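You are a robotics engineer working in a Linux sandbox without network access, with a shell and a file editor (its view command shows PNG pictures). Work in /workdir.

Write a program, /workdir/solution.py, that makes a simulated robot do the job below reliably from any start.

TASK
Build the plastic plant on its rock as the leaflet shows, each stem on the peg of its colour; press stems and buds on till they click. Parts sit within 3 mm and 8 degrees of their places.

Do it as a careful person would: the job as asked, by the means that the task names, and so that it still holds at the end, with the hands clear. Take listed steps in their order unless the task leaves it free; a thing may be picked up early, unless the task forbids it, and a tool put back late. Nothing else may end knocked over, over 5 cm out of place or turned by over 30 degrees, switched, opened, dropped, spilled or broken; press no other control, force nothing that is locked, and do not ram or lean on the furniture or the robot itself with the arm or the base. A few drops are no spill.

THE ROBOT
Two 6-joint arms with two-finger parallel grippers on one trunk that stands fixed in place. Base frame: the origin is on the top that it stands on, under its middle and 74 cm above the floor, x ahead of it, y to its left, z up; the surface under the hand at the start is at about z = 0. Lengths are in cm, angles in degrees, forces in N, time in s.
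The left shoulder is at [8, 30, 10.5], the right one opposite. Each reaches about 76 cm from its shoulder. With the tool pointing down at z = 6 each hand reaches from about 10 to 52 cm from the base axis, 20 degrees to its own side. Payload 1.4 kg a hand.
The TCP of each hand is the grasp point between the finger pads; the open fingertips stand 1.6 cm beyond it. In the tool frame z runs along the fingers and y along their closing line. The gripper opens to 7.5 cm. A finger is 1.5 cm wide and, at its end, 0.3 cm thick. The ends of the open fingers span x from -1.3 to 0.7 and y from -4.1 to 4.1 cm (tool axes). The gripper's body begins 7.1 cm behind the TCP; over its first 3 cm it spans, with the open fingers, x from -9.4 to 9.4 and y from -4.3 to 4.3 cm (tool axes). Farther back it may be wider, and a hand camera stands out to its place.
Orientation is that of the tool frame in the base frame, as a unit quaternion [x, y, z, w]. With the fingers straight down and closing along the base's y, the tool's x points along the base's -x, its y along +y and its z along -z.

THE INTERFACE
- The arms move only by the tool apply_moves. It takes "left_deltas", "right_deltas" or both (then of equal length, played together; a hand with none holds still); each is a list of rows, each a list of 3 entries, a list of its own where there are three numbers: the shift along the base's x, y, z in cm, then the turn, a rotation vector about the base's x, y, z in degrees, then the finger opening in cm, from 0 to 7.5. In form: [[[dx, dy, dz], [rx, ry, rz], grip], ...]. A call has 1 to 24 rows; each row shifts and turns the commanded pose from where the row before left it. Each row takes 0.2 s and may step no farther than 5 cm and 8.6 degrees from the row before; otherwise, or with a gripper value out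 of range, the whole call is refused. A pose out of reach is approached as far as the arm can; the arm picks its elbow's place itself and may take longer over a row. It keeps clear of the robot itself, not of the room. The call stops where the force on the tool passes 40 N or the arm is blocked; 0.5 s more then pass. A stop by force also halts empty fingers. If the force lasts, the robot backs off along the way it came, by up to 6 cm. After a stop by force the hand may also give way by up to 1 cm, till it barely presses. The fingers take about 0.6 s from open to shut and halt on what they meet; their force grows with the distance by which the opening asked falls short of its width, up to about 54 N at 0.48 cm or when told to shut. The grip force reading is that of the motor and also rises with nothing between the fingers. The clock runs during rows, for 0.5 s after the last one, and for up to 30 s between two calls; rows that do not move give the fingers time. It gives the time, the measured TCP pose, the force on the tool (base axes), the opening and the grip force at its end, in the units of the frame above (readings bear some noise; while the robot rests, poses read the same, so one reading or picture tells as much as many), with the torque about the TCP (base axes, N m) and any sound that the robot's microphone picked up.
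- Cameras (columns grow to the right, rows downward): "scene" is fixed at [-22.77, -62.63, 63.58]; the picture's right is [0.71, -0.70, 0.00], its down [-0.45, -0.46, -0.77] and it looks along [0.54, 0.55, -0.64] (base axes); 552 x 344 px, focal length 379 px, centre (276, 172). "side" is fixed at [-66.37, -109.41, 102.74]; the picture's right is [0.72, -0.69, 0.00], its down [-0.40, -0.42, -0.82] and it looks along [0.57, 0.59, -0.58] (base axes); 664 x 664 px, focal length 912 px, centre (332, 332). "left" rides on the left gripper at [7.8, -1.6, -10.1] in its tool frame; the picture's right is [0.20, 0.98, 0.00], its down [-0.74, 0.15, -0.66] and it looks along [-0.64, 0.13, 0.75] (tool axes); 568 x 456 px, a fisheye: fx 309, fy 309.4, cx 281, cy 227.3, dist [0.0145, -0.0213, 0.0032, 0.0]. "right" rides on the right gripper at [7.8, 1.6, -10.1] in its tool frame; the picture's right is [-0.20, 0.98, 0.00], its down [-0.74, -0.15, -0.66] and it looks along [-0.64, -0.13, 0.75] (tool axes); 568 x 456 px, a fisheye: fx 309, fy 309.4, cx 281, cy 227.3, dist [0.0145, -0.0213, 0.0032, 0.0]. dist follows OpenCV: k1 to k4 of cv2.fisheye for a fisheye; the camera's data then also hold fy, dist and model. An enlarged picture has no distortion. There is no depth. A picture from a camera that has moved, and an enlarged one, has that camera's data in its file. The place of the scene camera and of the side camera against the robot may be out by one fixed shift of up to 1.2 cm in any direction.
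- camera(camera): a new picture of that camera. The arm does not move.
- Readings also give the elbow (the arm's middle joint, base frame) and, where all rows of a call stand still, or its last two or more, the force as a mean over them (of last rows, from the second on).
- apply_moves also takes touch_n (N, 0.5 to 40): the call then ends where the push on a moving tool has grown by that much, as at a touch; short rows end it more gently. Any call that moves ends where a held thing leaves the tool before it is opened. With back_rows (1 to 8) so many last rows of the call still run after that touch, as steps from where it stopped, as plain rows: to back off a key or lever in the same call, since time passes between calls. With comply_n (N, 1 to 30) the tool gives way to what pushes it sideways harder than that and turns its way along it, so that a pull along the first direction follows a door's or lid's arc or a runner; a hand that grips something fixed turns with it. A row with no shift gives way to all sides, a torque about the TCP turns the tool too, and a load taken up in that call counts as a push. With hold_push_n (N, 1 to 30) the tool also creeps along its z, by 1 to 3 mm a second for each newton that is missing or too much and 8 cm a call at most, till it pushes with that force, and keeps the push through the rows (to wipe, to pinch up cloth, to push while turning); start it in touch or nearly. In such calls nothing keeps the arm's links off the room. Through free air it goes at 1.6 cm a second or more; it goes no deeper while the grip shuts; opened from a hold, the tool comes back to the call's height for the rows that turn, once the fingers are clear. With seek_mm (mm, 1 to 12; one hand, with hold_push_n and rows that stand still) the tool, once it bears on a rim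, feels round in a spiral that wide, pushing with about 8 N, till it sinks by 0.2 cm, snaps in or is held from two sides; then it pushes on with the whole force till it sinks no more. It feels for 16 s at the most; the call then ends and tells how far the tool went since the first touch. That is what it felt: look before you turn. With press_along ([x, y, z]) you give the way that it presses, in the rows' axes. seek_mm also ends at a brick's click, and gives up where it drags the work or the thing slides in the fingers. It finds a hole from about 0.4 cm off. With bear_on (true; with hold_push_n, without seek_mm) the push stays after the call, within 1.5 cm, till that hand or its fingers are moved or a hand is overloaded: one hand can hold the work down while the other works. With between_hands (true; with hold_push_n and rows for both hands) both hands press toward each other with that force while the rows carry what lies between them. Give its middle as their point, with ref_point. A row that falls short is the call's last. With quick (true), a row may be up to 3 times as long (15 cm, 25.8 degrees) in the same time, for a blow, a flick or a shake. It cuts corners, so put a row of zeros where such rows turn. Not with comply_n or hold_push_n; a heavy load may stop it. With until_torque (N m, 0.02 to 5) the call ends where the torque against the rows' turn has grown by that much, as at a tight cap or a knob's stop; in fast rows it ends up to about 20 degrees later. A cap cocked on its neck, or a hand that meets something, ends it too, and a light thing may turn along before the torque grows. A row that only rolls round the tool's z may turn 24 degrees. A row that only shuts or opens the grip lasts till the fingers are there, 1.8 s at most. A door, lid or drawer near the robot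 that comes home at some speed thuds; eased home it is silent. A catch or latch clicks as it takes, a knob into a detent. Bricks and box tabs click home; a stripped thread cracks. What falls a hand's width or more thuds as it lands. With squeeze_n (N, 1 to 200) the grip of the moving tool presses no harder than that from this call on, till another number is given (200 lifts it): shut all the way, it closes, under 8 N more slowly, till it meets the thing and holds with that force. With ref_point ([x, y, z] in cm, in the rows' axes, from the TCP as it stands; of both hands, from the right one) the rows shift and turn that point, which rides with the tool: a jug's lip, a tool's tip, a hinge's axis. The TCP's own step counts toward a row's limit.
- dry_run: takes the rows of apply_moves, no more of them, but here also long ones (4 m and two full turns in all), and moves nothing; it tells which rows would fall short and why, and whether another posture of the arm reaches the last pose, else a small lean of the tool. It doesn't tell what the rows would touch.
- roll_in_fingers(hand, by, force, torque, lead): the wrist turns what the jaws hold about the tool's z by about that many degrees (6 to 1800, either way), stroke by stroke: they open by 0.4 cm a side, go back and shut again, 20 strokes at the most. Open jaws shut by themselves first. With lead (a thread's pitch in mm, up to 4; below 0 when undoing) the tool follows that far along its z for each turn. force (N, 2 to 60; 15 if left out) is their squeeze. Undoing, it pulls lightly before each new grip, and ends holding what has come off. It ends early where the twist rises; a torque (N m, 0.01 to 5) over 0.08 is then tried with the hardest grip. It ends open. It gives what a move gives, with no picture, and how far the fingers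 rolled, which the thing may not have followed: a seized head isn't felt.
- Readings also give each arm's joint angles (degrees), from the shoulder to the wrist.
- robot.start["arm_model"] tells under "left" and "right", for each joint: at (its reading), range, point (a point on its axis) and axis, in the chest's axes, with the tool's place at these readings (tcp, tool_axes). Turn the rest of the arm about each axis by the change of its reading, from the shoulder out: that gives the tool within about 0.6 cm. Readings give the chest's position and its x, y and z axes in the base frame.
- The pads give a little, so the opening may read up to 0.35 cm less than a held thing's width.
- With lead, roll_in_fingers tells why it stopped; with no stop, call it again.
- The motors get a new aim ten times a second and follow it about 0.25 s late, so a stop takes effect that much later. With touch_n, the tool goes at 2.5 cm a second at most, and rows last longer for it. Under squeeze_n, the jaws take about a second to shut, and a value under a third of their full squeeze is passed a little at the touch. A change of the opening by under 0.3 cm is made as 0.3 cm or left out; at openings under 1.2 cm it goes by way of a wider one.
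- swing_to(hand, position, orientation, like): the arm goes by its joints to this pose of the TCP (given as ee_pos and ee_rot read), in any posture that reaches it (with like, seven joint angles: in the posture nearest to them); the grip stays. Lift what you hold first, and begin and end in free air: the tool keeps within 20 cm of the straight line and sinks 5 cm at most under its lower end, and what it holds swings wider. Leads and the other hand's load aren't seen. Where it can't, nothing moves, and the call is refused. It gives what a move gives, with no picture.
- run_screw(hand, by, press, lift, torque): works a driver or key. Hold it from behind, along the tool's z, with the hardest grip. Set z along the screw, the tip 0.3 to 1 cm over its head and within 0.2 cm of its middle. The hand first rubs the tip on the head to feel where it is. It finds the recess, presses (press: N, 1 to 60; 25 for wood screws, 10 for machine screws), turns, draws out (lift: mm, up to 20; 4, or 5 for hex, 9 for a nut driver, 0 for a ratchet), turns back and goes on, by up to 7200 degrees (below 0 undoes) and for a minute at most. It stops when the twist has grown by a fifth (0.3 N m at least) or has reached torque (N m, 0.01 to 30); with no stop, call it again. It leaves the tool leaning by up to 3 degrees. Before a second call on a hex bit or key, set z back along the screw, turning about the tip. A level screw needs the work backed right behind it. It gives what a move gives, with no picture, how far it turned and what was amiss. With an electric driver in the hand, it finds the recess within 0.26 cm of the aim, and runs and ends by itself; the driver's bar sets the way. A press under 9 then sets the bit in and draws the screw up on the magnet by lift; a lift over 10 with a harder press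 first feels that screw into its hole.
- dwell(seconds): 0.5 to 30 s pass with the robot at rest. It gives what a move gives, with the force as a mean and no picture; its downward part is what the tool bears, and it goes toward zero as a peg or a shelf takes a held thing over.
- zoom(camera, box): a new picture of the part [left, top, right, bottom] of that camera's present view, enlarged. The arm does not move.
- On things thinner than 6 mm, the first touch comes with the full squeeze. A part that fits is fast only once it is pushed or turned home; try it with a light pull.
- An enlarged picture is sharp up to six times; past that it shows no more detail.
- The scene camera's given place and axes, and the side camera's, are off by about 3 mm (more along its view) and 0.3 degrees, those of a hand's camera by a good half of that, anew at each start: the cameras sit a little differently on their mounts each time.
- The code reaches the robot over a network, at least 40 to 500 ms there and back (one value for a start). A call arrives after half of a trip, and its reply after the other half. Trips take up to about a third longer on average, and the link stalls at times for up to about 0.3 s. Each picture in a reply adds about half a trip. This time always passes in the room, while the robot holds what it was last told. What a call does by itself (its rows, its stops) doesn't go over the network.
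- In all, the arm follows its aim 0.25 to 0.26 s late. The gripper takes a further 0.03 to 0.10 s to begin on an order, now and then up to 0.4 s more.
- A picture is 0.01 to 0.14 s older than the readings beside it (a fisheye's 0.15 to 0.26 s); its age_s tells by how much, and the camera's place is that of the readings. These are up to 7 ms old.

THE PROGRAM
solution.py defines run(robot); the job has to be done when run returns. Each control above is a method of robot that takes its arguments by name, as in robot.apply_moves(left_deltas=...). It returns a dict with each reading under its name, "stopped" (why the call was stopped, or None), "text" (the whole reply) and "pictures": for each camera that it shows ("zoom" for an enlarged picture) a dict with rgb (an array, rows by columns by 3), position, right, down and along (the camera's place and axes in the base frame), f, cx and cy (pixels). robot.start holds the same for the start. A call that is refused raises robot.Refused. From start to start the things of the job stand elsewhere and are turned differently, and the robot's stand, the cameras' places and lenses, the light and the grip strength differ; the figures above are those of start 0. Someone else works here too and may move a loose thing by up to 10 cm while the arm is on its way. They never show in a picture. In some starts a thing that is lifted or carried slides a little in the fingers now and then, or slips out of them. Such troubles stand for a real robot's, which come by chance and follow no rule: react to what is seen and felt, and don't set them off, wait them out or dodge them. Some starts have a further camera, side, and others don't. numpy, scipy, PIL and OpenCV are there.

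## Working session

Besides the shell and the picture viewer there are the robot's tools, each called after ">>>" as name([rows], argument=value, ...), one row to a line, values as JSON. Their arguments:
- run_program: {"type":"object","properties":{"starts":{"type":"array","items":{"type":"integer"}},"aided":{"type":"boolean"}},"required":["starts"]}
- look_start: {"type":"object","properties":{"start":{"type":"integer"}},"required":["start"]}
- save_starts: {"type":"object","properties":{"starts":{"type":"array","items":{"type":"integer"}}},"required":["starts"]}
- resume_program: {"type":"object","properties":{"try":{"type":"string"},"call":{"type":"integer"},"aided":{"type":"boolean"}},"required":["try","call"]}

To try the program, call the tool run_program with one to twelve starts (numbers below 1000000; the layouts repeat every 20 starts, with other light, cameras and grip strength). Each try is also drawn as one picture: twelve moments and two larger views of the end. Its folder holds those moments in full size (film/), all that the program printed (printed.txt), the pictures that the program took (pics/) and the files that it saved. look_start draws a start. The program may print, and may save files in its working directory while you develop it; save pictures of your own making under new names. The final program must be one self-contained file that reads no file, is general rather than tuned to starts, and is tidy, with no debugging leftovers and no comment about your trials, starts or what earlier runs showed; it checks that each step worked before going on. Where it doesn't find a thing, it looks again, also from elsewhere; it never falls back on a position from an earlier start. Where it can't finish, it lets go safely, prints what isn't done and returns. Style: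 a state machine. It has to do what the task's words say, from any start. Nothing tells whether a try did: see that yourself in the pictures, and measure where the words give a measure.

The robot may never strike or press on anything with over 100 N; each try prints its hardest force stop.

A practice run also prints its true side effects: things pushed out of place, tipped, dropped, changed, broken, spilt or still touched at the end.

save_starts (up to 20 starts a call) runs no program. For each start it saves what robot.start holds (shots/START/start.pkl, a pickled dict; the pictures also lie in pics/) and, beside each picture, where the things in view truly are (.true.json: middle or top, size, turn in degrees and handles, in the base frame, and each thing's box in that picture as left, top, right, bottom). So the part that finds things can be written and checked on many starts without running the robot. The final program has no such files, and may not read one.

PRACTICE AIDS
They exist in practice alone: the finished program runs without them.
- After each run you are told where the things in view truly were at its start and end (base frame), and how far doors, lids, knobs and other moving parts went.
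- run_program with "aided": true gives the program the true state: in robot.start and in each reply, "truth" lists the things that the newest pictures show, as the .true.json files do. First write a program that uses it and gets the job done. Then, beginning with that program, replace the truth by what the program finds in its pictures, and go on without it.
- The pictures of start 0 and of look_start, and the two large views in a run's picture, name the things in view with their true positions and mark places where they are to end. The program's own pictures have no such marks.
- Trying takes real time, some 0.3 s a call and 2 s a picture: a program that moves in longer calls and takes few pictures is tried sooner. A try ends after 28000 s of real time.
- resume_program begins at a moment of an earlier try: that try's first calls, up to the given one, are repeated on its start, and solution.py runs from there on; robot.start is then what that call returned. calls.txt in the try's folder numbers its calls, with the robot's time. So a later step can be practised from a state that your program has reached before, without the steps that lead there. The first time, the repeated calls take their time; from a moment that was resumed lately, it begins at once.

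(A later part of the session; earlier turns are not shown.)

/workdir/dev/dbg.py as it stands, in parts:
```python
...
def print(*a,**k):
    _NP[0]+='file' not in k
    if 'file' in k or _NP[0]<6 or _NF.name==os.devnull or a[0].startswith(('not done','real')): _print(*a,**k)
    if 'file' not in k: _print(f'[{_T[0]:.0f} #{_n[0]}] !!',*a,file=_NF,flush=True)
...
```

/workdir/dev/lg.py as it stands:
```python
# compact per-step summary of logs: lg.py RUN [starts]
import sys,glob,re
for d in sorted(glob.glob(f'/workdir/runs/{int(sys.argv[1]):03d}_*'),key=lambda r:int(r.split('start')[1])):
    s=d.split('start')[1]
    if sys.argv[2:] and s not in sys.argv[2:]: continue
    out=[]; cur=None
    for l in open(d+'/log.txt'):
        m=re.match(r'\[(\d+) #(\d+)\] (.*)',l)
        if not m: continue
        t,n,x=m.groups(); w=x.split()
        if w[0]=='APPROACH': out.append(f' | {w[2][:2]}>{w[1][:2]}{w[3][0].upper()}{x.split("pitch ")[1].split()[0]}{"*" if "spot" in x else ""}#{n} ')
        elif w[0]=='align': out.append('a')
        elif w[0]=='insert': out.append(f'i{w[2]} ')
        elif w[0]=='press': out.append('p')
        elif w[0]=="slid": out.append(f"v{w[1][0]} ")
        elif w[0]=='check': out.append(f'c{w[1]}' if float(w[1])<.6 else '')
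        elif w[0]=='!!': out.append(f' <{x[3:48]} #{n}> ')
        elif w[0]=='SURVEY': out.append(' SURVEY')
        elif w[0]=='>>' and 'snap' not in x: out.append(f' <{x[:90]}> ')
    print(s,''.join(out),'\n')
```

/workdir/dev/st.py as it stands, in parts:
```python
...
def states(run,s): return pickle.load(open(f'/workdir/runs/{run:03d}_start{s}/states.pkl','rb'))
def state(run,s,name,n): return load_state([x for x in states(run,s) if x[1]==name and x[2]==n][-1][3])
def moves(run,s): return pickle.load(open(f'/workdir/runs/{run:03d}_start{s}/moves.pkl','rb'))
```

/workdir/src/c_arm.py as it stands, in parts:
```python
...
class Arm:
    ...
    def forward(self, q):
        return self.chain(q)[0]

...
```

>>> run_program(starts=[21,22,23,25,26,27,28,29])

```text
start 21: the program ran to its end; ended at 1433 s after 884 calls; force stops 0; side effects: none; picture: runs/028_start21/film.png
truly, at the start (base frame, cm): cast rock base middle [33.3, -7.7, 1.4], turned -90.0 degrees; broad green leaf ring middle [45.4, 9.0, 1.3], turned 90.0 degrees; feathery teal leaf ring middle [45.4, 16.9, 1.3], turned 113.0 degrees; feathery teal leaf ring middle [36.4, 17.0, 1.3], turned 136.0 degrees; red leaf ring middle [33.8, -32.4, 1.3], turned 159.0 degrees; small yellow leaf ring middle [33.9, -40.4, 1.3], turned -178.0 degrees; broad green leaf ring middle [36.4, 24.9, 1.3], turned 101.0 degrees; broad green leaf ring middle [36.4, 9.1, 1.3], turned 124.0 degrees; feathery teal leaf ring middle [27.4, 24.9, 1.3], turned 147.0 degrees; feathery teal leaf ring middle [27.4, 17.0, 1.3], turned 170.0 degrees; red leaf ring middle [21.2, -50.6, 0.9], turned -130.0 degrees; small yellow leaf ring middle [34.0, -24.4, 1.3], turned -144.0 degrees; broad green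 leaf ring middle [27.4, 9.1, 1.3], turned 112.0 degrees; red leaf ring middle [26.8, -24.3, 1.3], turned 135.0 degrees; small yellow leaf ring middle [26.9, -32.4, 1.3], turned 158.0 degrees; black plant stem middle [46.1, -40.5, 6.3], turned -90.0 degrees
truly, at the end (base frame, cm): cast rock base middle [33.3, -7.7, 1.4], turned -90.0 degrees; broad green leaf ring middle [33.2, -7.8, 6.3], turned 57.0 degrees; feathery teal leaf ring middle [33.2, -7.7, 8.1], turned 80.0 degrees; feathery teal leaf ring middle [33.3, -0.7, 6.3], turned 114.0 degrees; red leaf ring middle [33.1, -14.8, 6.3], turned -168.0 degrees; small yellow leaf ring middle [33.2, -14.7, 8.1], turned -130.0 degrees; broad green leaf ring middle [33.3, -0.7, 4.5], turned 29.0 degrees; broad green leaf ring middle [33.2, -7.7, 4.5], turned 151.0 degrees; feathery teal leaf ring middle [33.2, -7.7, 9.9], turned 107.0 degrees; feathery teal leaf ring middle [33.2, -0.7, 8.1], turned 140.0 degrees; red leaf ring middle [33.4, -0.8, 9.9], turned -16.0 degrees; small yellow leaf ring middle [33.3, -0.8, 11.7], turned -125.0 degrees; broad green leaf ring middle [33.3, -14.7, 4.5], turned 90.0 degrees; red leaf ring middle [33.2, -7.7, 11.7], turned 165.0 degrees; small yellow leaf ring middle [33.3, -7.7, 13.5], turned -143.0 degrees; black plant stem middle [33.3, -0.7, 7.7], turned -35.0 degrees
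approach: the part is not where it was
real time 2156 cpu 74

start 22: the program ran to its end; ended at 2042 s after 1140 calls; force stops 0; side effects: none; picture: runs/028_start22/film.png
truly, at the start (base frame, cm): cast rock base middle [33.0, 2.0, 1.4], turned -90.0 degrees; broad green leaf ring middle [45.0, 18.8, 1.3], turned 90.0 degrees; feathery teal leaf ring middle [45.0, 26.7, 1.3], turned 113.0 degrees; feathery teal leaf ring middle [36.0, 26.7, 1.3], turned 136.0 degrees; red leaf ring middle [33.7, -22.7, 1.3], turned 159.0 degrees; small yellow leaf ring middle [33.8, -30.7, 1.3], turned -178.0 degrees; broad green leaf ring middle [36.0, 34.6, 1.3], turned 101.0 degrees; broad green leaf ring middle [36.0, 18.8, 1.3], turned 124.0 degrees; feathery teal leaf ring middle [27.0, 34.6, 1.3], turned 147.0 degrees; feathery teal leaf ring middle [27.0, 26.7, 1.3], turned 170.0 degrees; red leaf ring middle [15.5, -33.1, 0.9], turned -100.0 degrees; small yellow leaf ring middle [33.8, -14.7, 1.3], turned -144.0 degrees; broad green leaf ring middle [27.0, 18.8, 1.3], turned 112.0 degrees; red leaf ring middle [26.6, -14.6, 1.3], turned 135.0 degrees; small yellow leaf ring middle [26.7, -22.7, 1.3], turned 158.0 degrees; black plant stem middle [46.0, -30.7, 6.3], turned -90.0 degrees
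truly, at the end (base frame, cm): cast rock base middle [33.0, 2.0, 1.4], turned -90.0 degrees; broad green leaf ring middle [33.0, 2.0, 6.3], turned 57.0 degrees; feathery teal leaf ring middle [33.0, 9.0, 8.1], turned 80.0 degrees; feathery teal leaf ring middle [33.0, 9.0, 6.3], turned 118.0 degrees; red leaf ring middle [32.9, -5.1, 6.3], turned -167.0 degrees; small yellow leaf ring middle [33.0, 8.9, 11.7], turned -124.0 degrees; broad green leaf ring middle [33.0, 9.0, 4.5], turned 32.0 degrees; broad green leaf ring middle [33.0, -5.0, 4.5], turned 91.0 degrees; feathery teal leaf ring middle [33.0, 2.0, 8.1], turned 80.0 degrees; feathery teal leaf ring middle [32.9, 2.0, 9.9], turned 163.0 degrees; red leaf ring middle [33.0, 1.9, 11.7], turned -43.0 degrees; small yellow leaf ring middle [33.0, -5.1, 8.1], turned -131.0 degrees; broad green leaf ring middle [33.0, 1.9, 4.5], turned 91.0 degrees; red leaf ring middle [32.9, 9.1, 9.9], turned 143.0 degrees; small yellow leaf ring middle [33.0, 2.0, 13.5], turned -145.0 degrees; black plant stem middle [33.0, 9.0, 7.7], turned -26.0 degrees
approach: the part is not where it was
align: the white stem's tip is not in sight
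align: the white stem's tip is not in sight
align: the white stem's tip is not in sight
align: the white stem's tip is not in sight
not done at the white peg: orange bud
real time 3115 cpu 88

start 23: the program ran to its end; ended at 1620 s after 937 calls; force stops 0; side effects: none; picture: runs/028_start23/film.png
truly, at the start (base frame, cm): cast rock base middle [33.0, 2.0, 1.4], turned -90.0 degrees; broad green leaf ring middle [45.0, 18.8, 1.3], turned 90.0 degrees; feathery teal leaf ring middle [45.0, 26.7, 1.3], turned 113.0 degrees; feathery teal leaf ring middle [36.0, 26.7, 1.3], turned 136.0 degrees; red leaf ring middle [33.7, -22.7, 1.3], turned 159.0 degrees; small yellow leaf ring middle [33.8, -30.7, 1.3], turned -178.0 degrees; broad green leaf ring middle [36.0, 34.6, 1.3], turned 101.0 degrees; broad green leaf ring middle [36.0, 18.8, 1.3], turned 124.0 degrees; feathery teal leaf ring middle [27.0, 34.6, 1.3], turned 147.0 degrees; feathery teal leaf ring middle [27.0, 26.7, 1.3], turned 170.0 degrees; red leaf ring middle [16.2, -30.4, 0.9], turned -34.0 degrees; small yellow leaf ring middle [33.8, -14.7, 1.3], turned -144.0 degrees; broad green leaf ring middle [27.0, 18.8, 1.3], turned 112.0 degrees; red leaf ring middle [26.6, -14.6, 1.3], turned 135.0 degrees; small yellow leaf ring middle [26.7, -22.7, 1.3], turned 158.0 degrees; black plant stem middle [46.0, -30.7, 6.3], turned -90.0 degrees
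truly, at the end (base frame, cm): cast rock base middle [33.0, 2.0, 1.4], turned -90.0 degrees; broad green leaf ring middle [33.0, 2.0, 6.3], turned 55.0 degrees; feathery teal leaf ring middle [32.9, 9.0, 8.1], turned 80.0 degrees; feathery teal leaf ring middle [33.0, 9.0, 6.3], turned 116.0 degrees; red leaf ring middle [32.9, -5.1, 6.3], turned -168.0 degrees; small yellow leaf ring middle [33.0, 9.0, 11.7], turned -129.0 degrees; broad green leaf ring middle [32.9, -5.0, 4.5], turned 30.0 degrees; broad green leaf ring middle [32.9, 9.0, 4.5], turned 90.0 degrees; feathery teal leaf ring middle [32.9, 2.0, 8.1], turned 79.0 degrees; feathery teal leaf ring middle [33.0, 2.0, 9.9], turned 106.0 degrees; red leaf ring middle [33.0, 1.9, 11.7], turned -39.0 degrees; small yellow leaf ring middle [32.9, -5.1, 8.1], turned -132.0 degrees; broad green leaf ring middle [32.9, 2.0, 4.5], turned 90.0 degrees; red leaf ring middle [32.9, 9.1, 9.9], turned 139.0 degrees; small yellow leaf ring middle [32.9, 2.0, 13.5], turned -148.0 degrees; black plant stem middle [33.0, 9.0, 7.7], turned -28.0 degrees
approach: the part is not where it was
real time 2526 cpu 74

start 25: the program ran to its end; ended at 2372 s after 1101 calls; force stops 0; side effects: none; picture: runs/028_start25/film.png
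truly, at the start (base frame, cm): cast rock base middle [33.0, -8.0, 1.4], turned -90.0 degrees; broad green leaf ring middle [45.0, 8.8, 1.3], turned 90.0 degrees; feathery teal leaf ring middle [45.0, 16.7, 1.3], turned 113.0 degrees; feathery teal leaf ring middle [36.0, 16.7, 1.3], turned 136.0 degrees; red leaf ring middle [33.7, -32.7, 1.3], turned 159.0 degrees; small yellow leaf ring middle [33.8, -40.7, 1.3], turned -178.0 degrees; broad green leaf ring middle [36.0, 24.6, 1.3], turned 101.0 degrees; broad green leaf ring middle [36.0, 8.8, 1.3], turned 124.0 degrees; feathery teal leaf ring middle [27.0, 24.6, 1.3], turned 147.0 degrees; feathery teal leaf ring middle [27.0, 16.7, 1.3], turned 170.0 degrees; red leaf ring middle [11.4, -41.2, 0.9], turned 61.0 degrees; small yellow leaf ring middle [33.8, -24.7, 1.3], turned -144.0 degrees; broad green leaf ring middle [27.0, 8.8, 1.3], turned 112.0 degrees; red leaf ring middle [26.6, -24.6, 1.3], turned 135.0 degrees; small yellow leaf ring middle [26.7, -32.7, 1.3], turned 158.0 degrees; black plant stem middle [46.0, -40.7, 6.3], turned -90.0 degrees
truly, at the end (base frame, cm): cast rock base middle [33.0, -8.0, 1.4], turned -90.0 degrees; broad green leaf ring middle [33.0, -7.9, 6.3], turned 54.0 degrees; feathery teal leaf ring middle [32.9, -7.9, 8.1], turned 80.0 degrees; feathery teal leaf ring middle [32.9, -1.0, 6.3], turned 115.0 degrees; red leaf ring middle [32.8, -15.0, 6.3], turned -163.0 degrees; small yellow leaf ring middle [32.9, -15.0, 8.1], turned -126.0 degrees; broad green leaf ring middle [32.9, -1.0, 4.5], turned 29.0 degrees; broad green leaf ring middle [32.9, -8.0, 4.5], turned 151.0 degrees; feathery teal leaf ring middle [32.9, -7.9, 9.9], turned 46.0 degrees; feathery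 teal leaf ring middle [33.0, -0.9, 8.1], turned 142.0 degrees; red leaf ring middle [11.1, -41.1, 0.9], turned 60.0 degrees; small yellow leaf ring middle [33.0, -1.0, 11.7], turned -125.0 degrees; broad green leaf ring middle [33.0, -15.0, 4.5], turned 95.0 degrees; red leaf ring middle [32.9, -1.0, 9.9], turned -170.0 degrees; small yellow leaf ring middle [26.6, -32.9, 1.3], turned 157.0 degrees; black plant stem middle [33.0, -1.0, 7.7], turned -27.0 degrees
grasp: the part is not seen in the fingers
grasp: the arm was stopped: stopped in row 1 (right hand): the held thing left the tool; the commanded pose is now the measured one
grasp: the right arm fell short of its aim
grasp: the right arm fell short of its aim
grasp: the right arm fell short of its aim
not done at the brown peg: red ring, yellow ring, pink bud
real time 3153 cpu 92

start 26: the program ran to its end; ended at 1875 s after 1058 calls; force stops 0; side effects: none; picture: runs/028_start26/film.png
truly, at the start (base frame, cm): cast rock base middle [33.0, 22.0, 1.4], turned -90.0 degrees; broad green leaf ring middle [45.0, 38.8, 1.3], turned 90.0 degrees; feathery teal leaf ring middle [45.0, 46.7, 1.3], turned 113.0 degrees; feathery teal leaf ring middle [36.0, 46.7, 1.3], turned 136.0 degrees; red leaf ring middle [33.7, -2.7, 1.3], turned 159.0 degrees; small yellow leaf ring middle [33.8, -10.7, 1.3], turned -178.0 degrees; broad green leaf ring middle [36.0, 54.6, 1.3], turned 101.0 degrees; broad green leaf ring middle [36.0, 38.8, 1.3], turned 124.0 degrees; feathery teal leaf ring middle [27.0, 54.6, 1.3], turned 147.0 degrees; feathery teal leaf ring middle [27.0, 46.7, 1.3], turned 170.0 degrees; red leaf ring middle [9.8, -12.0, 0.9], turned 20.0 degrees; small yellow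 leaf ring middle [33.8, 5.3, 1.3], turned -144.0 degrees; broad green leaf ring middle [27.0, 38.8, 1.3], turned 112.0 degrees; red leaf ring middle [26.6, 5.4, 1.3], turned 135.0 degrees; small yellow leaf ring middle [26.7, -2.7, 1.3], turned 158.0 degrees; black plant stem middle [46.0, -10.7, 6.3], turned -90.0 degrees
truly, at the end (base frame, cm): cast rock base middle [33.0, 22.0, 1.4], turned -90.0 degrees; broad green leaf ring middle [32.9, 22.1, 6.3], turned 54.0 degrees; feathery teal leaf ring middle [33.0, 22.0, 9.9], turned 104.0 degrees; feathery teal leaf ring middle [33.0, 22.0, 8.1], turned 80.0 degrees; red leaf ring middle [32.9, 29.0, 9.9], turned -170.0 degrees; small yellow leaf ring middle [32.9, 22.0, 13.5], turned -146.0 degrees; broad green leaf ring middle [33.0, 22.1, 4.5], turned 30.0 degrees; broad green leaf ring middle [32.9, 15.0, 4.5], turned 90.0 degrees; feathery teal leaf ring middle [33.0, 29.0, 6.3], turned 114.0 degrees; feathery teal leaf ring middle [33.0, 29.0, 8.1], turned 139.0 degrees; red leaf ring middle [32.8, 22.0, 11.7], turned 166.0 degrees; small yellow leaf ring middle [33.0, 29.0, 11.7], turned -127.0 degrees; broad green leaf ring middle [33.0, 29.0, 4.5], turned 89.0 degrees; red leaf ring middle [32.8, 15.0, 6.3], turned -169.0 degrees; small yellow leaf ring middle [32.9, 15.1, 8.1], turned -176.0 degrees; black plant stem middle [33.0, 29.0, 7.7], turned -52.0 degrees
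release: the left arm fell short of its aim
real time 2823 cpu 82

start 27: the program ran to its end; ended at 1565 s after 927 calls; force stops 0; side effects: none; picture: runs/028_start27/film.png
truly, at the start (base frame, cm): cast rock base middle [33.0, -3.0, 1.4], turned -90.0 degrees; broad green leaf ring middle [45.0, 13.8, 1.3], turned 90.0 degrees; feathery teal leaf ring middle [45.0, 21.7, 1.3], turned 113.0 degrees; feathery teal leaf ring middle [36.0, 21.7, 1.3], turned 136.0 degrees; red leaf ring middle [33.7, -27.7, 1.3], turned 159.0 degrees; small yellow leaf ring middle [33.8, -35.7, 1.3], turned -178.0 degrees; broad green leaf ring middle [36.0, 29.6, 1.3], turned 101.0 degrees; broad green leaf ring middle [36.0, 13.8, 1.3], turned 124.0 degrees; feathery teal leaf ring middle [27.0, 29.6, 1.3], turned 147.0 degrees; feathery teal leaf ring middle [27.0, 21.7, 1.3], turned 170.0 degrees; red leaf ring middle [26.5, -41.7, 1.0], turned -149.0 degrees; small yellow leaf ring middle [33.8, -19.7, 1.3], turned -144.0 degrees; broad green leaf ring middle [27.0, 13.8, 1.3], turned 112.0 degrees; red leaf ring middle [26.6, -19.6, 1.3], turned 135.0 degrees; small yellow leaf ring middle [26.7, -27.7, 1.3], turned 158.0 degrees; black plant stem middle [46.0, -35.7, 6.3], turned -90.0 degrees
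truly, at the end (base frame, cm): cast rock base middle [33.0, -3.0, 1.4], turned -90.0 degrees; broad green leaf ring middle [33.0, -3.0, 6.3], turned 53.0 degrees; feathery teal leaf ring middle [33.0, 4.0, 8.1], turned 76.0 degrees; feathery teal leaf ring middle [33.0, 4.0, 6.3], turned 112.0 degrees; red leaf ring middle [32.8, -10.0, 6.3], turned -167.0 degrees; small yellow leaf ring middle [33.0, 4.0, 11.7], turned -127.0 degrees; broad green leaf ring middle [33.0, -3.0, 4.5], turned 27.0 degrees; broad green leaf ring middle [33.0, 4.0, 4.5], turned 88.0 degrees; feathery teal leaf ring middle [32.9, -3.0, 9.9], turned 45.0 degrees; feathery teal leaf ring middle [33.0, -3.0, 8.1], turned 141.0 degrees; red leaf ring middle [33.1, -3.1, 11.7], turned -40.0 degrees; small yellow leaf ring middle [32.9, -10.0, 8.1], turned -129.0 degrees; broad green leaf ring middle [33.0, -10.0, 4.5], turned 91.0 degrees; red leaf ring middle [32.9, 4.1, 9.9], turned 139.0 degrees; small yellow leaf ring middle [33.0, -3.0, 13.5], turned -144.0 degrees; black plant stem middle [33.0, 4.0, 7.7], turned -29.0 degrees
approach: the part is not where it was
real time 2456 cpu 76

start 28: the program ran to its end; ended at 1571 s after 910 calls; force stops 0; side effects: none; picture: runs/028_start28/film.png
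truly, at the start (base frame, cm): cast rock base middle [33.0, 2.0, 1.4], turned -90.0 degrees; broad green leaf ring middle [45.0, 18.8, 1.3], turned 90.0 degrees; feathery teal leaf ring middle [45.0, 26.7, 1.3], turned 113.0 degrees; feathery teal leaf ring middle [36.0, 26.7, 1.3], turned 136.0 degrees; red leaf ring middle [33.7, -22.7, 1.3], turned 159.0 degrees; small yellow leaf ring middle [33.8, -30.7, 1.3], turned -178.0 degrees; broad green leaf ring middle [36.0, 34.6, 1.3], turned 101.0 degrees; broad green leaf ring middle [36.0, 18.8, 1.3], turned 124.0 degrees; feathery teal leaf ring middle [27.0, 34.6, 1.3], turned 147.0 degrees; feathery teal leaf ring middle [27.0, 26.7, 1.3], turned 170.0 degrees; red leaf ring middle [17.9, -39.5, 0.9], turned 59.0 degrees; small yellow leaf ring middle [33.8, -14.7, 1.3], turned -144.0 degrees; broad green leaf ring middle [27.0, 18.8, 1.3], turned 112.0 degrees; red leaf ring middle [26.6, -14.6, 1.3], turned 135.0 degrees; small yellow leaf ring middle [26.7, -22.7, 1.3], turned 158.0 degrees; black plant stem middle [46.0, -30.7, 6.3], turned -90.0 degrees
truly, at the end (base frame, cm): cast rock base middle [33.0, 1.9, 1.4], turned -89.0 degrees; broad green leaf ring middle [33.0, 2.0, 6.3], turned 55.0 degrees; feathery teal leaf ring middle [32.9, 8.9, 8.1], turned 79.0 degrees; feathery teal leaf ring middle [32.9, 9.0, 6.3], turned 115.0 degrees; red leaf ring middle [32.9, -5.1, 6.3], turned -166.0 degrees; small yellow leaf ring middle [32.9, 9.0, 11.7], turned -125.0 degrees; broad green leaf ring middle [32.9, 9.0, 4.5], turned 29.0 degrees; broad green leaf ring middle [33.0, -5.0, 4.5], turned 90.0 degrees; feathery teal leaf ring middle [33.0, 2.0, 8.1], turned 79.0 degrees; feathery teal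 leaf ring middle [32.9, 2.0, 9.9], turned 105.0 degrees; red leaf ring middle [32.8, 1.9, 11.7], turned -143.0 degrees; small yellow leaf ring middle [33.0, -5.1, 8.1], turned -129.0 degrees; broad green leaf ring middle [33.0, 1.9, 4.5], turned 89.0 degrees; red leaf ring middle [32.8, 9.1, 9.9], turned 139.0 degrees; small yellow leaf ring middle [32.9, 1.9, 13.5], turned 170.0 degrees; black plant stem middle [32.9, 9.0, 7.7], turned -26.0 degrees
choose: no hand can take the part
choose: no hand can take the part
choose: no hand can take the part
choose: no hand can take the part
choose: no hand can take the part
not done at the black peg: purple bud
real time 2395 cpu 70

start 29: the program ran to its end; ended at 1885 s after 1076 calls; force stops 0; side effects: none; picture: runs/028_start29/film.png
truly, at the start (base frame, cm): cast rock base middle [33.0, 2.0, 1.4], turned -90.0 degrees; broad green leaf ring middle [45.0, 18.8, 1.3], turned 90.0 degrees; feathery teal leaf ring middle [45.0, 26.7, 1.3], turned 113.0 degrees; feathery teal leaf ring middle [36.0, 26.7, 1.3], turned 136.0 degrees; red leaf ring middle [33.7, -22.7, 1.3], turned 159.0 degrees; small yellow leaf ring middle [33.8, -30.7, 1.3], turned -178.0 degrees; broad green leaf ring middle [36.0, 34.6, 1.3], turned 101.0 degrees; broad green leaf ring middle [36.0, 18.8, 1.3], turned 124.0 degrees; feathery teal leaf ring middle [27.0, 34.6, 1.3], turned 147.0 degrees; feathery teal leaf ring middle [27.0, 26.7, 1.3], turned 170.0 degrees; red leaf ring middle [26.6, -30.7, 1.3], turned -167.0 degrees; small yellow leaf ring middle [33.8, -14.7, 1.3], turned -144.0 degrees; broad green leaf ring middle [27.0, 18.8, 1.3], turned 112.0 degrees; red leaf ring middle [26.6, -14.6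, 1.3], turned 135.0 degrees; small yellow leaf ring middle [26.7, -22.7, 1.3], turned 158.0 degrees; black plant stem middle [46.0, -30.7, 6.3], turned -90.0 degrees
truly, at the end (base frame, cm): cast rock base middle [33.0, 2.0, 1.4], turned -90.0 degrees; broad green leaf ring middle [32.9, 2.0, 6.3], turned 55.0 degrees; feathery teal leaf ring middle [33.0, 9.0, 8.1], turned 73.0 degrees; feathery teal leaf ring middle [32.9, 8.9, 6.3], turned 114.0 degrees; red leaf ring middle [32.9, -5.1, 6.3], turned -167.0 degrees; small yellow leaf ring middle [33.0, 9.0, 11.7], turned -125.0 degrees; broad green leaf ring middle [32.9, -5.0, 4.5], turned 30.0 degrees; broad green leaf ring middle [32.9, 9.0, 4.5], turned 89.0 degrees; feathery teal leaf ring middle [32.9, 2.0, 8.1], turned 75.0 degrees; feathery teal leaf ring middle [32.9, 2.0, 9.9], turned 105.0 degrees; red leaf ring middle [32.9, 1.9, 11.7], turned -94.0 degrees; small yellow leaf ring middle [32.9, -5.0, 8.1], turned -130.0 degrees; broad green leaf ring middle [32.9, 2.0, 4.5], turned 90.0 degrees; red leaf ring middle [32.9, 9.0, 9.9], turned 139.0 degrees; small yellow leaf ring middle [32.9, 2.0, 13.5], turned -146.0 degrees; black plant stem middle [33.0, 9.0, 7.7], turned -42.0 degrees
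approach: the part is not where it was
align: the part sits askew in the fingers
align: the right hand's camera does not see the part
real time 2954 cpu 82
```

```bash
cd /workdir; ls runs/028_start21 | head -30; python3 dev/lg.py 28 | cut -c1-1800
```

```text
calls.txt
film
film.png
fits.pkl
log.txt
moves.pkl
pics
printed.txt
rep.pkl
solution.py
states.pkl
v
views.pkl
21  SURVEY | wh>whR22#47 aaai0.57 ppp | bl>blR22#58 aaai0.63 ppp | br>brR22#69 aai0.59 ppp | gr>whR22#78 aaai0.49  | gr>blL22#89 aaai0.43 v4  | gr>brR22#100 aai0.55 v6  | gr>brL30#109 aai0.73 v4 c0.48 | te>blL22#118 aaai0.60 v4  | te>blL22#129  <approach: the part is not where it was #130>  SURVEY | te>blL22#151 aaai0.53 c0.59 | te>brL30#162 aai0.54 v4  | te>brL30#171 aaai0.59 v2  | re>whR22#182 aaai0.63  | re>blR22#193 aaai0.71  | re>brR22#204 aai0.69  | ye>whR22#213 aaai0.60  | ye>blR22#224 aaai0.70  | ye>brR22#235 aai0.53  | or>whR80*#244  | or>whR22#245 aaai0.63 pp | pu>blR22#256 aaai0.65 pp | pi>brR22#267 aaai0.59 pp <real time 2156 cpu 74 #278>  

22  SURVEY | wh>whR22#42 aai0.92 pppp | bl>blR22#51 aaaai0.15 i0.16  <rests on the tip #64> aaai0.57 pppp | br>brR22#72 aai0.72 pppp | gr>whL22#81 aaai0.81  | gr>blL22#92 aaai0.66 v4  | gr>brL22#103  <approach: the part is not where it was #104>  SURVEY | gr>brL22#130 aaai0.67  <   >> None ['heard: thud']>  | gr>brL22#141 aaai0.82 v5 c0.49 | te>blL22#152 aaaaai0.88 v4  | te>blL22#167 ai0.60 v2  | te>brL22#174 aai0.79 v4  | te>brL22#183 aaaaai0.94 v2  | re>whR22#198 aaaai0.54  | re>blL22#211 aai0.51  | re>brR-15*#220  | re>brR30#222 aai0.72  | ye>whR22#231 aai0.73  | ye>blR30#240 aai0.29  | ye>brR30#249 aai0.59  | or>whR22#258  <align: the white stem's tip is not in sight #263> a <align: the white stem's tip is not in sight #269> a <align: the white stem's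 tip is not in sight #275> a <align: the white stem's tip is not in sight #281>  <align: the white stem's tip is not in sight #285>  <align: the white stem's tip is not in sight #289>  <align: the white stem's tip is not in sight #293>  | pu>blR78#293  | pu>blR88*#294  | pu>blR68#296 aaai0.57  <no click #307>  | pu>blL22#307 pppppppppp <no click #309>  | pu>blL22#309  | pi>brR80#311  | pi>brR30#312 aaai0.50 pp <not done at the white peg: orange bud #323>  <real time 3115 cpu 88 #323>  

23  SURVEY | wh>whR22#38 aaai0.63 pp | bl>blR22#49 aaai0.82 pppp | br>brR22#60 aai0.74 pppp | gr>whL22#69 aai0.65  | gr>blL22#78 aaaai0.65 v3  | gr>brL22#91 aaai0.73 v6  | gr>brL22#102 aai0.83 v5 c0.53 | te>blL22#111 aaai0.72 v4  | te>blL22#122 aaai0.70 v2  | te>brL22#133 aai0.88 v4  | te>brL22#142 aaaai0.69 v2  | re>whR22#155 aaai0.58  | re>blL22#166 aai0.65  | re>brR-15*#175  | re>brR22#177 aaai0.73  | ye>whR22#188 aaaai0.53  | ye>blR30#201 aaai0.51  | ye>brR22#212 aaai0.90  | or>whR22#223 aaai0.45 pp | pu>blR30#234  <approach: the part is not where it was #235>  SURVEY | pu>blR58#239 aai0.51  <no click #248>  | pu>blL22#248 ppp | pi>brR78#250  | pi>brR58#251 aaaaai0.62  <no click #266>  | pi>brL22#266 ppp <real time 2526 cpu 74 #268>  

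25  SURVEY | wh>whR22#43 aaaai0.54 ppp | bl>blR22#56 aaaai0.45 pppp | br>brR22#69 aaaai0.73 pppp | gr>whR22#82 aai0.55  | gr>blL22#91 aaai0.80 v4  | gr>brR22#102 aai0.71 v6  | gr>brL30#111  <grasp: the part is not seen in the fingers #113> aaai0.70 v5 c0.52 | te>blL22#123 aai0.72 v4  | te>blL22#132 aai0.66 v2  | te>brL30#141 aai0.64 v4  | te>brL30#150 aai1.00 v2  | re>whR22#159 aai0.67  | re>blR22#168 aai0.65  | re>brR22#177  <   >> stopped in row 1 (right hand): the held thing left the tool; the commanded pose is n>  <grasp: the arm was stopped: stopped in row 1  #178>  SURVEY | re>brR22#198  <   >> None ["right hand out of reach, approached as far as the arm can: row 1 (row 1: the >  <grasp: the right arm fell short of its aim #199>  SURVEY | re>brR22#219  <   >> None ["right hand out of reach, approached as far as the arm can: row 1 (row 1: the >  <grasp: the right arm fell short of its aim #220>  SURVEY | re>brR22#242  <   >> None ["right hand out of reach, approached as far as the arm can: row 1 (row 1: the >  <grasp: the right arm fell short of its aim #243>  SURVEY | re>brR22#263  <   >> None ["right hand out of reach, approached as far as the arm can: row 7 (row 7: the >  <grasp: it found no way there; nothing moved #264>  SURVEY | re>brR22#287  <   >> None ["right hand out of reach, approached as far as the arm can: row 1 (row 1: the >  <grasp: the right arm fell short of its aim #288>  SURVEY | re>brR22#308  <   >> None ["right hand out of reach, approached as far as the arm can: row 1 (row 1: the >  <grasp: the right arm fell short of its aim #309>  | ye>whR22#309 aaai0.76  | ye>blR22#320 aai0.65  | or>whR22#329  <carry: the white stem's tip is not in sight #332>  <carry: the white stem's tip is not in sight #334>  <carry: the white stem's tip is not in sight

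26  SURVEY | wh>whL22#64 aaaai0.60 ppp | bl>blL38#77 aaaaaai0.58 ppp <   >> None ["left hand out of reach, approached as far as the arm can: row 7 (row 7: the a>  <release: the left arm fell short of its aim #93>  | br>brL22#93 aaai0.70 pppp | gr>whL22#104 aaai0.50  | gr>blL22#115 aaai0.48 v3  | gr>brL22#126 aaai0.58 v6  | gr>brL22#137 aaai0.64 v5 c0.58 | te>blL22#148 aaai0.57 v4  | te>blL22#159 aaai0.60 v2  | te>brL22#170 aaaai0.51 v4  | te>brL22#183 aai0.53 v2  | re>whL22#192 aaai0.57  | re>blL22#203  | re>blL22#204 aaai0.53  | re>brL22#215 aaai0.51  | ye>whL22#226 aaai0.56  | ye>blL22#237 aai0.67  | ye>brL22#246 aaai0.64  | or>whL30#257 aaaaai0.49 ppp | pu>blR78*#272  | pu>blL58#274 aaaai0.53  <no click #287>  | pu>blL22#287 pp | pi>brR78#289  | pi>brL22#290 aaai0.55 pp <real time 2823 cpu 82 #301>  

27  SURVEY | wh>whR22#55 aai0.68 pppppp | bl>blR22#64 aaaai0.64 pppp | br>brR22#77 aaai0.62 pppp | gr>whR22#88 aaai0.71  | gr>blL22#99 aaai0.71 v4  | gr>brL22#110 aaai0.43 v5  | gr>brL22#121 aaai1.06 v5 c0.47 | te>blL22#132 aai0.67 v4  | te>blL22#141 aaai0.59 v2 c0.58 | te>brL22#152 aai0.88 v4  | te>brL22#161 aaai0.90 v2  | re>whR22#172 aai0.86  | re>blR22#181 aai0.63  | re>brR22#190 aai0.68  | ye>whR22#199 aai0.76  | ye>blR22#208  <approach: the part is not where it was #209>  SURVEY | ye>blR22#223 aaaaai0.71  | ye>brR22#238 aai0.82  | or>whR80*#247  | or>whR22#248 aaai0.54 ppp | pu>blR22#259 aaai0.63 ppp | pi>brR80#270  | pi>brR58#271 aaaai0.42  <no click #284>  | pi>brR22#284 pppp <real time 2456 cpu 76 #286>  

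28  SURVEY | wh>whR22#34 aaai0.61 ppp | bl>blR22#45 aaai0.65 pppp | br>brR22#56 aai0.71 ppp | gr>whL22#65 aai0.89  | gr>blL22#74 aaaai0.54 v4  | gr>brL22#87 aaai0.67 v6  | gr>brL22#98 aai0.70 v5 c0.51 | te>blL22#107 aaai0.61 v4  | te>blL22#118 aaaaai0.72 v2  | te>brL22#133 ai0.74 v4  | te>brL22#140 aai0.90 v2  | re>whR22#149 aai0.55  | re>blL22#158 aai0.60  | re>brR22#167 aaai0.72  | ye>whR22#178 aaai0.44  | ye>blR30#189 aai0.90  | ye>brR22#198 aaai0.68  | or>whR22#209 aaaai0.41 pp <choose: no hand can take the part #222>  SURVEY <choose: no hand can take the part #226>  SURVEY <choose: no hand can take the part #230>  SURVEY <choose: no hand can take the part #234>  SURVEY <choose: no hand can take the part #238>  SURVEY <choose: no hand can take the part #242>  SURVEY <choose: no hand can take the part #246>  <choose: no hand can take the part #246>  SURVEY | pi>brR68#249  | pi>brR58#250  | pi>brR68#251 a <align: the part sits askew in the fingers #256> aaaai0.54 ppp <not done at the black peg: purple bud #268>  <real time 2395 cpu 70 #268>  

29  SURVEY | wh>whR22#37 aaaai0.49 pp | bl>blR22#50 aaaai0.33 ppp | br>brR22#63 aaai0.57 pppp | gr>whL22#74 aaaaai0.77  | gr>blL22#89 aai0.52 v4  | gr>brL22#98 aaaai0.94 v5  | gr>brL22#111 aaai0.74 v5 c0.51 | te>blL22#122 aaaaai0.20 i0.21  <rests on the tip #137> aaai0.21 i0.35 v4  | te>blL22#146  <approach: the part is not where it was #147>  SURVEY | te>blL22#167 aaaaai0.52 v2  | te>brL22#182 aai0.49 v4  | te>brL22#191 aaaai0.99 v2  | re>whR22#204 aai0.67  | re>blL22#213 a <align: the part sits askew in the fingers #218> aai0.77  | re>brR22#226 aaai0.49  | ye>whR22#237  <align: the right hand's camera does not see t #241> ai0.57  | ye>blR30#247 aaai0.77  | ye>brR22#258 aaaaai0.54  | or>whR22#273 aaai0.64 ppp | pu>blR30#284 aaaai0.73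 pppppppp <no click #297>  | pu>blL22#297  | pi>brR78#299  | pi>brR88#300  | pi>brR68#301 ai0.39  <no click #308>  | pi>brL22#308 pp <real time 2954 cpu 82 #310>  
```

```bash
cd /workdir; cat dev/m3.py; cat dev/fv.py; cat dev/st.py; grep -n "#25[89]\|#26[0-9]" runs/028_start22/log.txt | cut -c1-160 | head -40; python3 dev/m3.py 4 400 28:22:260-263,266-269
```

```text
import sys,glob,cv2,numpy as np,os
# usage: m3.py cols size RUN:start:n,n,n-n ...   (r suffix on n = raw)
cols,S=int(sys.argv[1]),int(sys.argv[2]); ims=[]
for a in sys.argv[3:]:
    r,s,ns=a.split(':'); run=glob.glob(f'/workdir/runs/{int(r):03d}_start{s}')[0]
    for t in ns.split(','):
        raw=t.endswith('r'); b=t.rstrip('r').split('-')
        for n in range(int(b[0]),int(b[-1])+1):
            fs=[f for f in ([] if raw else [f'{run}/v/fit_{n:03d}.jpg'])+[f'{run}/v/raw_{n:03d}.png'] if os.path.exists(f)]
            if not fs: continue
            im=cv2.imread(fs[0]); k=S/max(im.shape[:2]); im=cv2.resize(im,None,fx=k,fy=k,interpolation=cv2.INTER_AREA)
            o=np.zeros((S,S,3),np.uint8); o[:im.shape[0],:im.shape[1]]=im[:S,:S]
            cv2.putText(o,f's{s} #{n}',(3,S-6),0,.5,(0,255,255),1); ims.append(o)
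while len(ims)%cols: ims.append(ims[0]*0)
cv2.imwrite('/workdir/tmp/m.png',np.vstack([np.hstack(ims[i:i+cols]) for i in range(0,len(ims),cols)]))
from st import *
import glob,cv2
S.View.__init__=S._vinit
def view(d,f):
    pic=dict(f['meta']); pic['rgb']=cv2.imread(f"{d}/v/raw_{f['n']:03d}.png")[...,::-1].copy()
    return View(pic,Pose(*f['cam']))
def refit(v,f):
    shape=Shape(*f['pieces']) if f['pieces'] is not None else KINDS[f['colour']].shape
    return S._match(v,shape,f['colour'],[Pose(*g) for g in f['guesses']],f['reach'],f['spread'],Shape(*f['hidden']) if f['hidden'] else None)
def fits(pat):
    for d in sorted(glob.glob('/workdir/runs/'+pat)):
        for f in pickle.load(open(d+'/fits.pkl','rb')): yield d,f
import sys,pickle,numpy as np
sys.path.insert(0,'/workdir')
import solution as S
from solution import *
np.set_printoptions(precision=2,suppress=True,linewidth=200)
def states(run,s): return pickle.load(open(f'/workdir/runs/{run:03d}_start{s}/states.pkl','rb'))
def state(run,s,name,n): return load_state([x for x in states(run,s) if x[1]==name and x[2]==n][-1][3])
def moves(run,s): return pickle.load(open(f'/workdir/runs/{run:03d}_start{s}/moves.pkl','rb'))
312:[1505 #258] check 0.95 [-0.17 -0.23  0.07] spin 1
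313:[1505 #258] CONFIRM
314:[1505 #258] CHOOSE
315:[1505 #258] call 862
316:[1505 #258] APPROACH white orange right [ 40.67 -32.     0.4 ] pitch 22 
317:[1512 #259] GRASP
318:[1521 #260] load 0.87 [-0.05  0.01 -0.12] turn 3 1.84
319:[1521 #260] CARRY
320:[1535 #261] ALIGN
321:[1535 #263] !! align: the white stem's tip is not in sight
322:[1535 #263] RECOVER
323:[1550 #264] load 0.91 [-0.05  0.01  0.04] turn 1 1.84
324:[1550 #264] CARRY
325:[1567 #265] ALIGN
326:[1567 #267] align 0 [-0.3  -0.37 -1.73] [ 2.6 -1.8  0.1] miss 0.55 gap 1.67
327:[1571 #269] !! align: the white stem's tip is not in sight
328:[1571 #269] RECOVER
```

View /workdir/tmp/m.png

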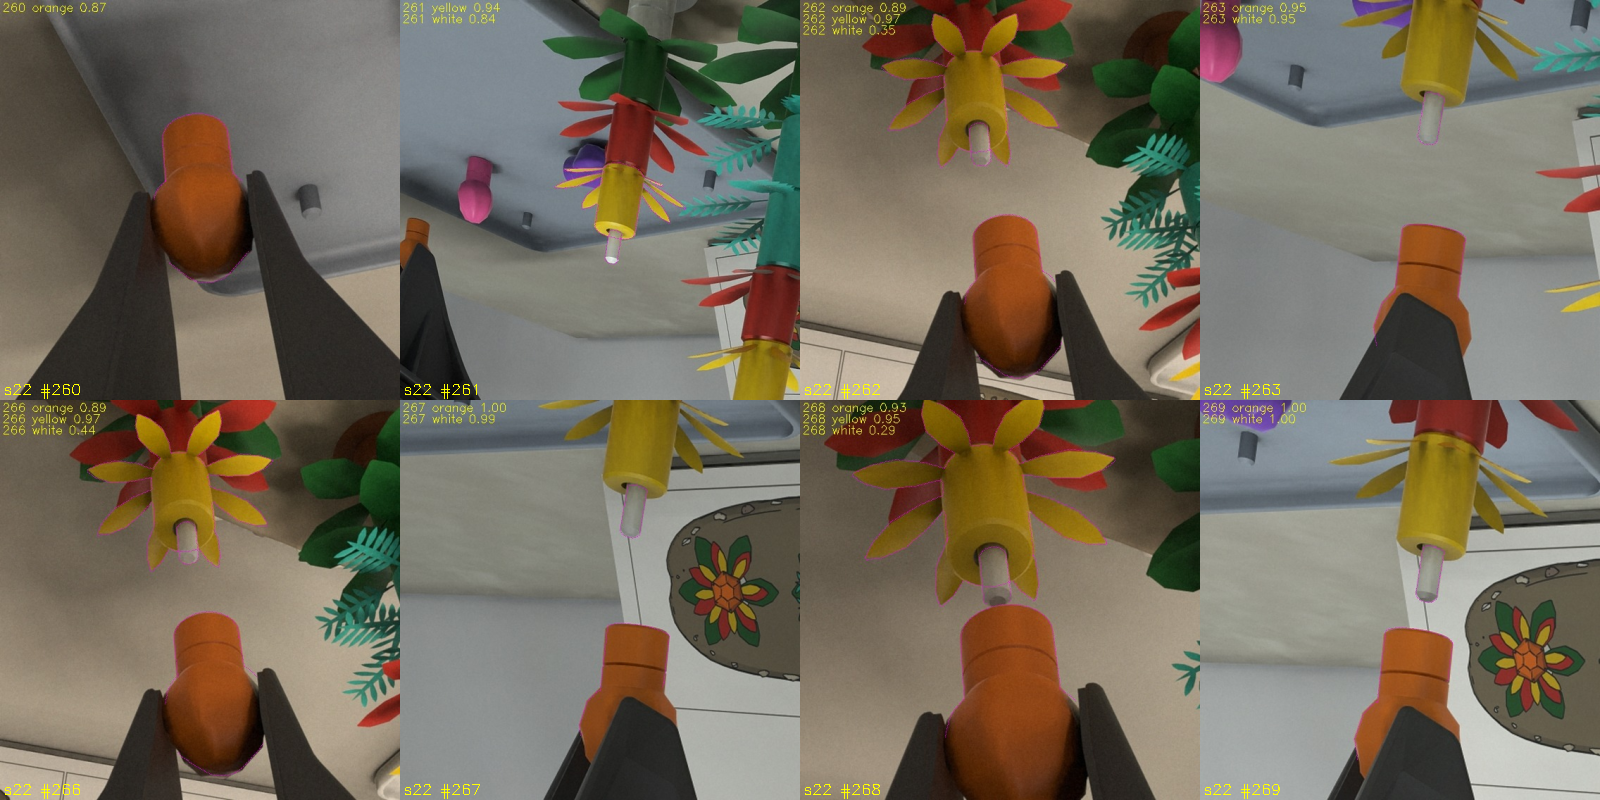

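```bash
cd /workdir; python3 dev/lg.py 28 25 | cut -c1750-3500; python3 dev/m3.py 4 400 28:25:177,178,198,199,332,334,336,338
```

```text
#334>  <carry: the white stem's tip is not in sight #336> aaai0.56 pppppppppp | pu>blR22#346 aaai0.34 pp <not done at the brown peg: red ring, yellow r #357>  <real time 3153 cpu 92 #357>  
```

View /workdir/tmp/m.png

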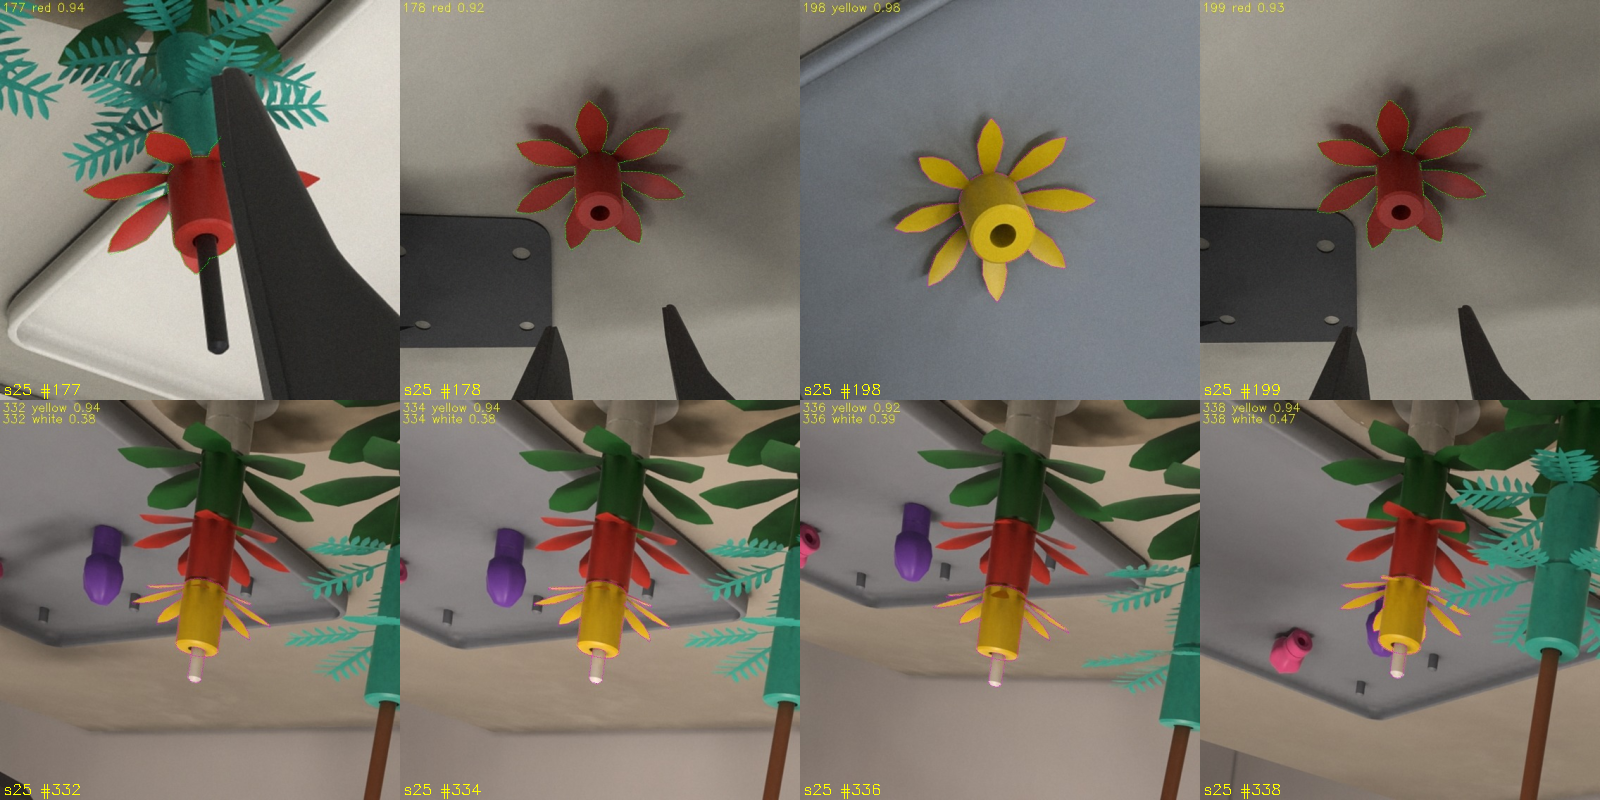

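```bash
cd /workdir; grep -n ">>" runs/028_start25/log.txt | grep -v snap | cut -c1-520 | head -8; grep ">>" runs/028_start26/log.txt | grep -v snap | cut -c1-600; grep -A8 "#177\] APPR" runs/028_start25/log.txt | cut -c1-200; cat > dev/g1.py <<'E'
from st import *
for run,s,n in ((28,25,178),(28,25,199),(28,26,92)):
    for m in [m for m in moves(run,s) if m['n']==n][:7]:
        a=state(run,s,'choose',[x[2] for x in states(run,s) if x[1]=='choose'][0]).rig.arms[m['side']=='right']
        print(n,m['side'][0],len(m['aims']),'aim',m['aim'],'m',m['m'],'tcp',a.forward(m['m']).p,'w',m['width'],m['force'])
E
cd dev; python3 g1.py
```

```text
233:[1282 #178]    >> stopped in row 1 (right hand): the held thing left the tool; the commanded pose is now the measured one ['stopped in row 1 (right hand): the held thing left the tool; the commanded pose is now the measured one']
241:[1381 #199]    >> None ["right hand out of reach, approached as far as the arm can: row 1 (row 1: the arm would meet the robot's body; short by 0.4 cm and 1.0 degrees)"]
250:[1482 #220]    >> None ["right hand out of reach, approached as far as the arm can: row 1 (row 1: the arm would meet the robot's body; short by 0.4 cm and 1.0 degrees)"]
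259:[1584 #243]    >> None ["right hand out of reach, approached as far as the arm can: row 1 (row 1: the arm would meet the robot's body; short by 0.4 cm and 1.0 degrees)"]
268:[1693 #264]    >> None ["right hand out of reach, approached as far as the arm can: row 7 (row 7: the arm would meet the robot's body; short by 0.4 cm and 2.0 degrees)"]
278:[1798 #288]    >> None ["right hand out of reach, approached as far as the arm can: row 1 (row 1: the arm would meet the robot's body; short by 0.4 cm and 1.0 degrees)"]
287:[1900 #309]    >> None ["right hand out of reach, approached as far as the arm can: row 1 (row 1: the arm would meet the robot's body; short by 0.5 cm and 1.0 degrees)"]
[390 #93]    >> None ["left hand out of reach, approached as far as the arm can: row 7 (row 7: the arm would meet the robot's body; short by 0.8 cm and 0.0 degrees)"]
[1253 #177] APPROACH brown red right [ 10.83 -41.37   0.41] pitch 22 
[1269 #178] GRASP
[1282 #178]    >> stopped in row 1 (right hand): the held thing left the tool; the commanded pose is now the measured one ['stopped in row 1 (right hand): the held thing left the tool; the commanded p
[1282 #178] !! grasp: the arm was stopped: stopped in row 1 (right hand): the held thing left the tool; the commanded pose is now the measured one
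[1282 #178] RECOVER
[1282 #178] SURVEY
[1361 #198] CHOOSE
[1361 #198] call 628
[1361 #198] APPROACH brown red right [ 10.53 -41.25   0.41] pitch 22 
178 r 10 aim [-52.49 -37.48 145.32  69.75 110.23 114.75] m [-52.51 -37.51 145.42  69.47 110.1  114.42] tcp [ 12.98 -42.32   5.33] w 2.63 [0.6 0.5 0.4]
178 r 9 aim [-52.49 -37.48 145.32  70.31 110.23 114.75] m [-52.74 -37.48 145.42  70.31 110.06 114.24] tcp [ 12.72 -42.04   5.28] w 2.63 [ 0.  -0.3  0.2]
178 r 11 aim [-52.49 -26.28 145.32  70.31 110.23 114.75] m [-52.68 -27.39 145.29  70.7  109.94 114.32] tcp [ 12.04 -41.07   3.38] w 2.63 [-2.3 -0.3  0.6]
178 r 1 aim [-52.78 -27.31 144.95  71.   109.62 114.22] m [-52.78 -27.31 144.95  71.   109.62 114.22] tcp [ 12.12 -41.05   3.5 ] w 0.0 [-1.37 -0.41  0.81]
178 r 37 aim [ -0.59 -27.59 104.12  74.81  89.77   2.18] m [ -0.66 -27.6  104.22  75.    89.89   2.56] tcp [ 25.77 -30.01  22.17] w 0.0 [0.6 0.2 0.8]
178 l 16 aim [ 44.3  -13.11  93.7   77.85  88.76   2.31] m [ 44.23 -13.15  93.78  77.87  88.38   2.02] tcp [22.69 12.87 22.16] w 7.47 [-0.6  0.7 -2.2]
199 r 12 aim [-53.33 -38.35 145.6   70.15 110.2  114.97] m [-52.78 -38.44 145.68  70.24 110.18 115.81] tcp [ 12.71 -42.18   5.38] w 2.59 [2.  0.8 0.9]
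199 r 9 aim [-53.06 -38.27 145.65  72.96 110.03 115.82] m [-53.15 -38.27 145.7   73.54 110.02 115.6 ] tcp [ 11.81 -41.04   5.2 ] w 2.59 [0.2 1.1 0.8]
199 r 39 aim [ -0.59 -27.59 104.12  74.81  89.77   2.18] m [ -0.53 -27.66 104.03  75.14  89.76   2.37] tcp [ 25.74 -29.94  22.27] w 2.59 [ 0.3 -1.8  0.3]
199 l 16 aim [ 44.3  -13.11  93.7   77.85  88.76   2.31] m [ 44.41 -12.93  93.77  77.91  88.7    2.07] tcp [22.72 12.86 22.07] w 7.47 [-0.6  1.  -1.9]
92 l 9 aim [  0.61 -19.74 137.63  28.52  86.31  -7.17] m [  0.52 -19.93 137.46  28.89  86.03  -6.91] tcp [33.15 29.11  6.89] w 0.31 [-0.4 -0.8  1.2]
```

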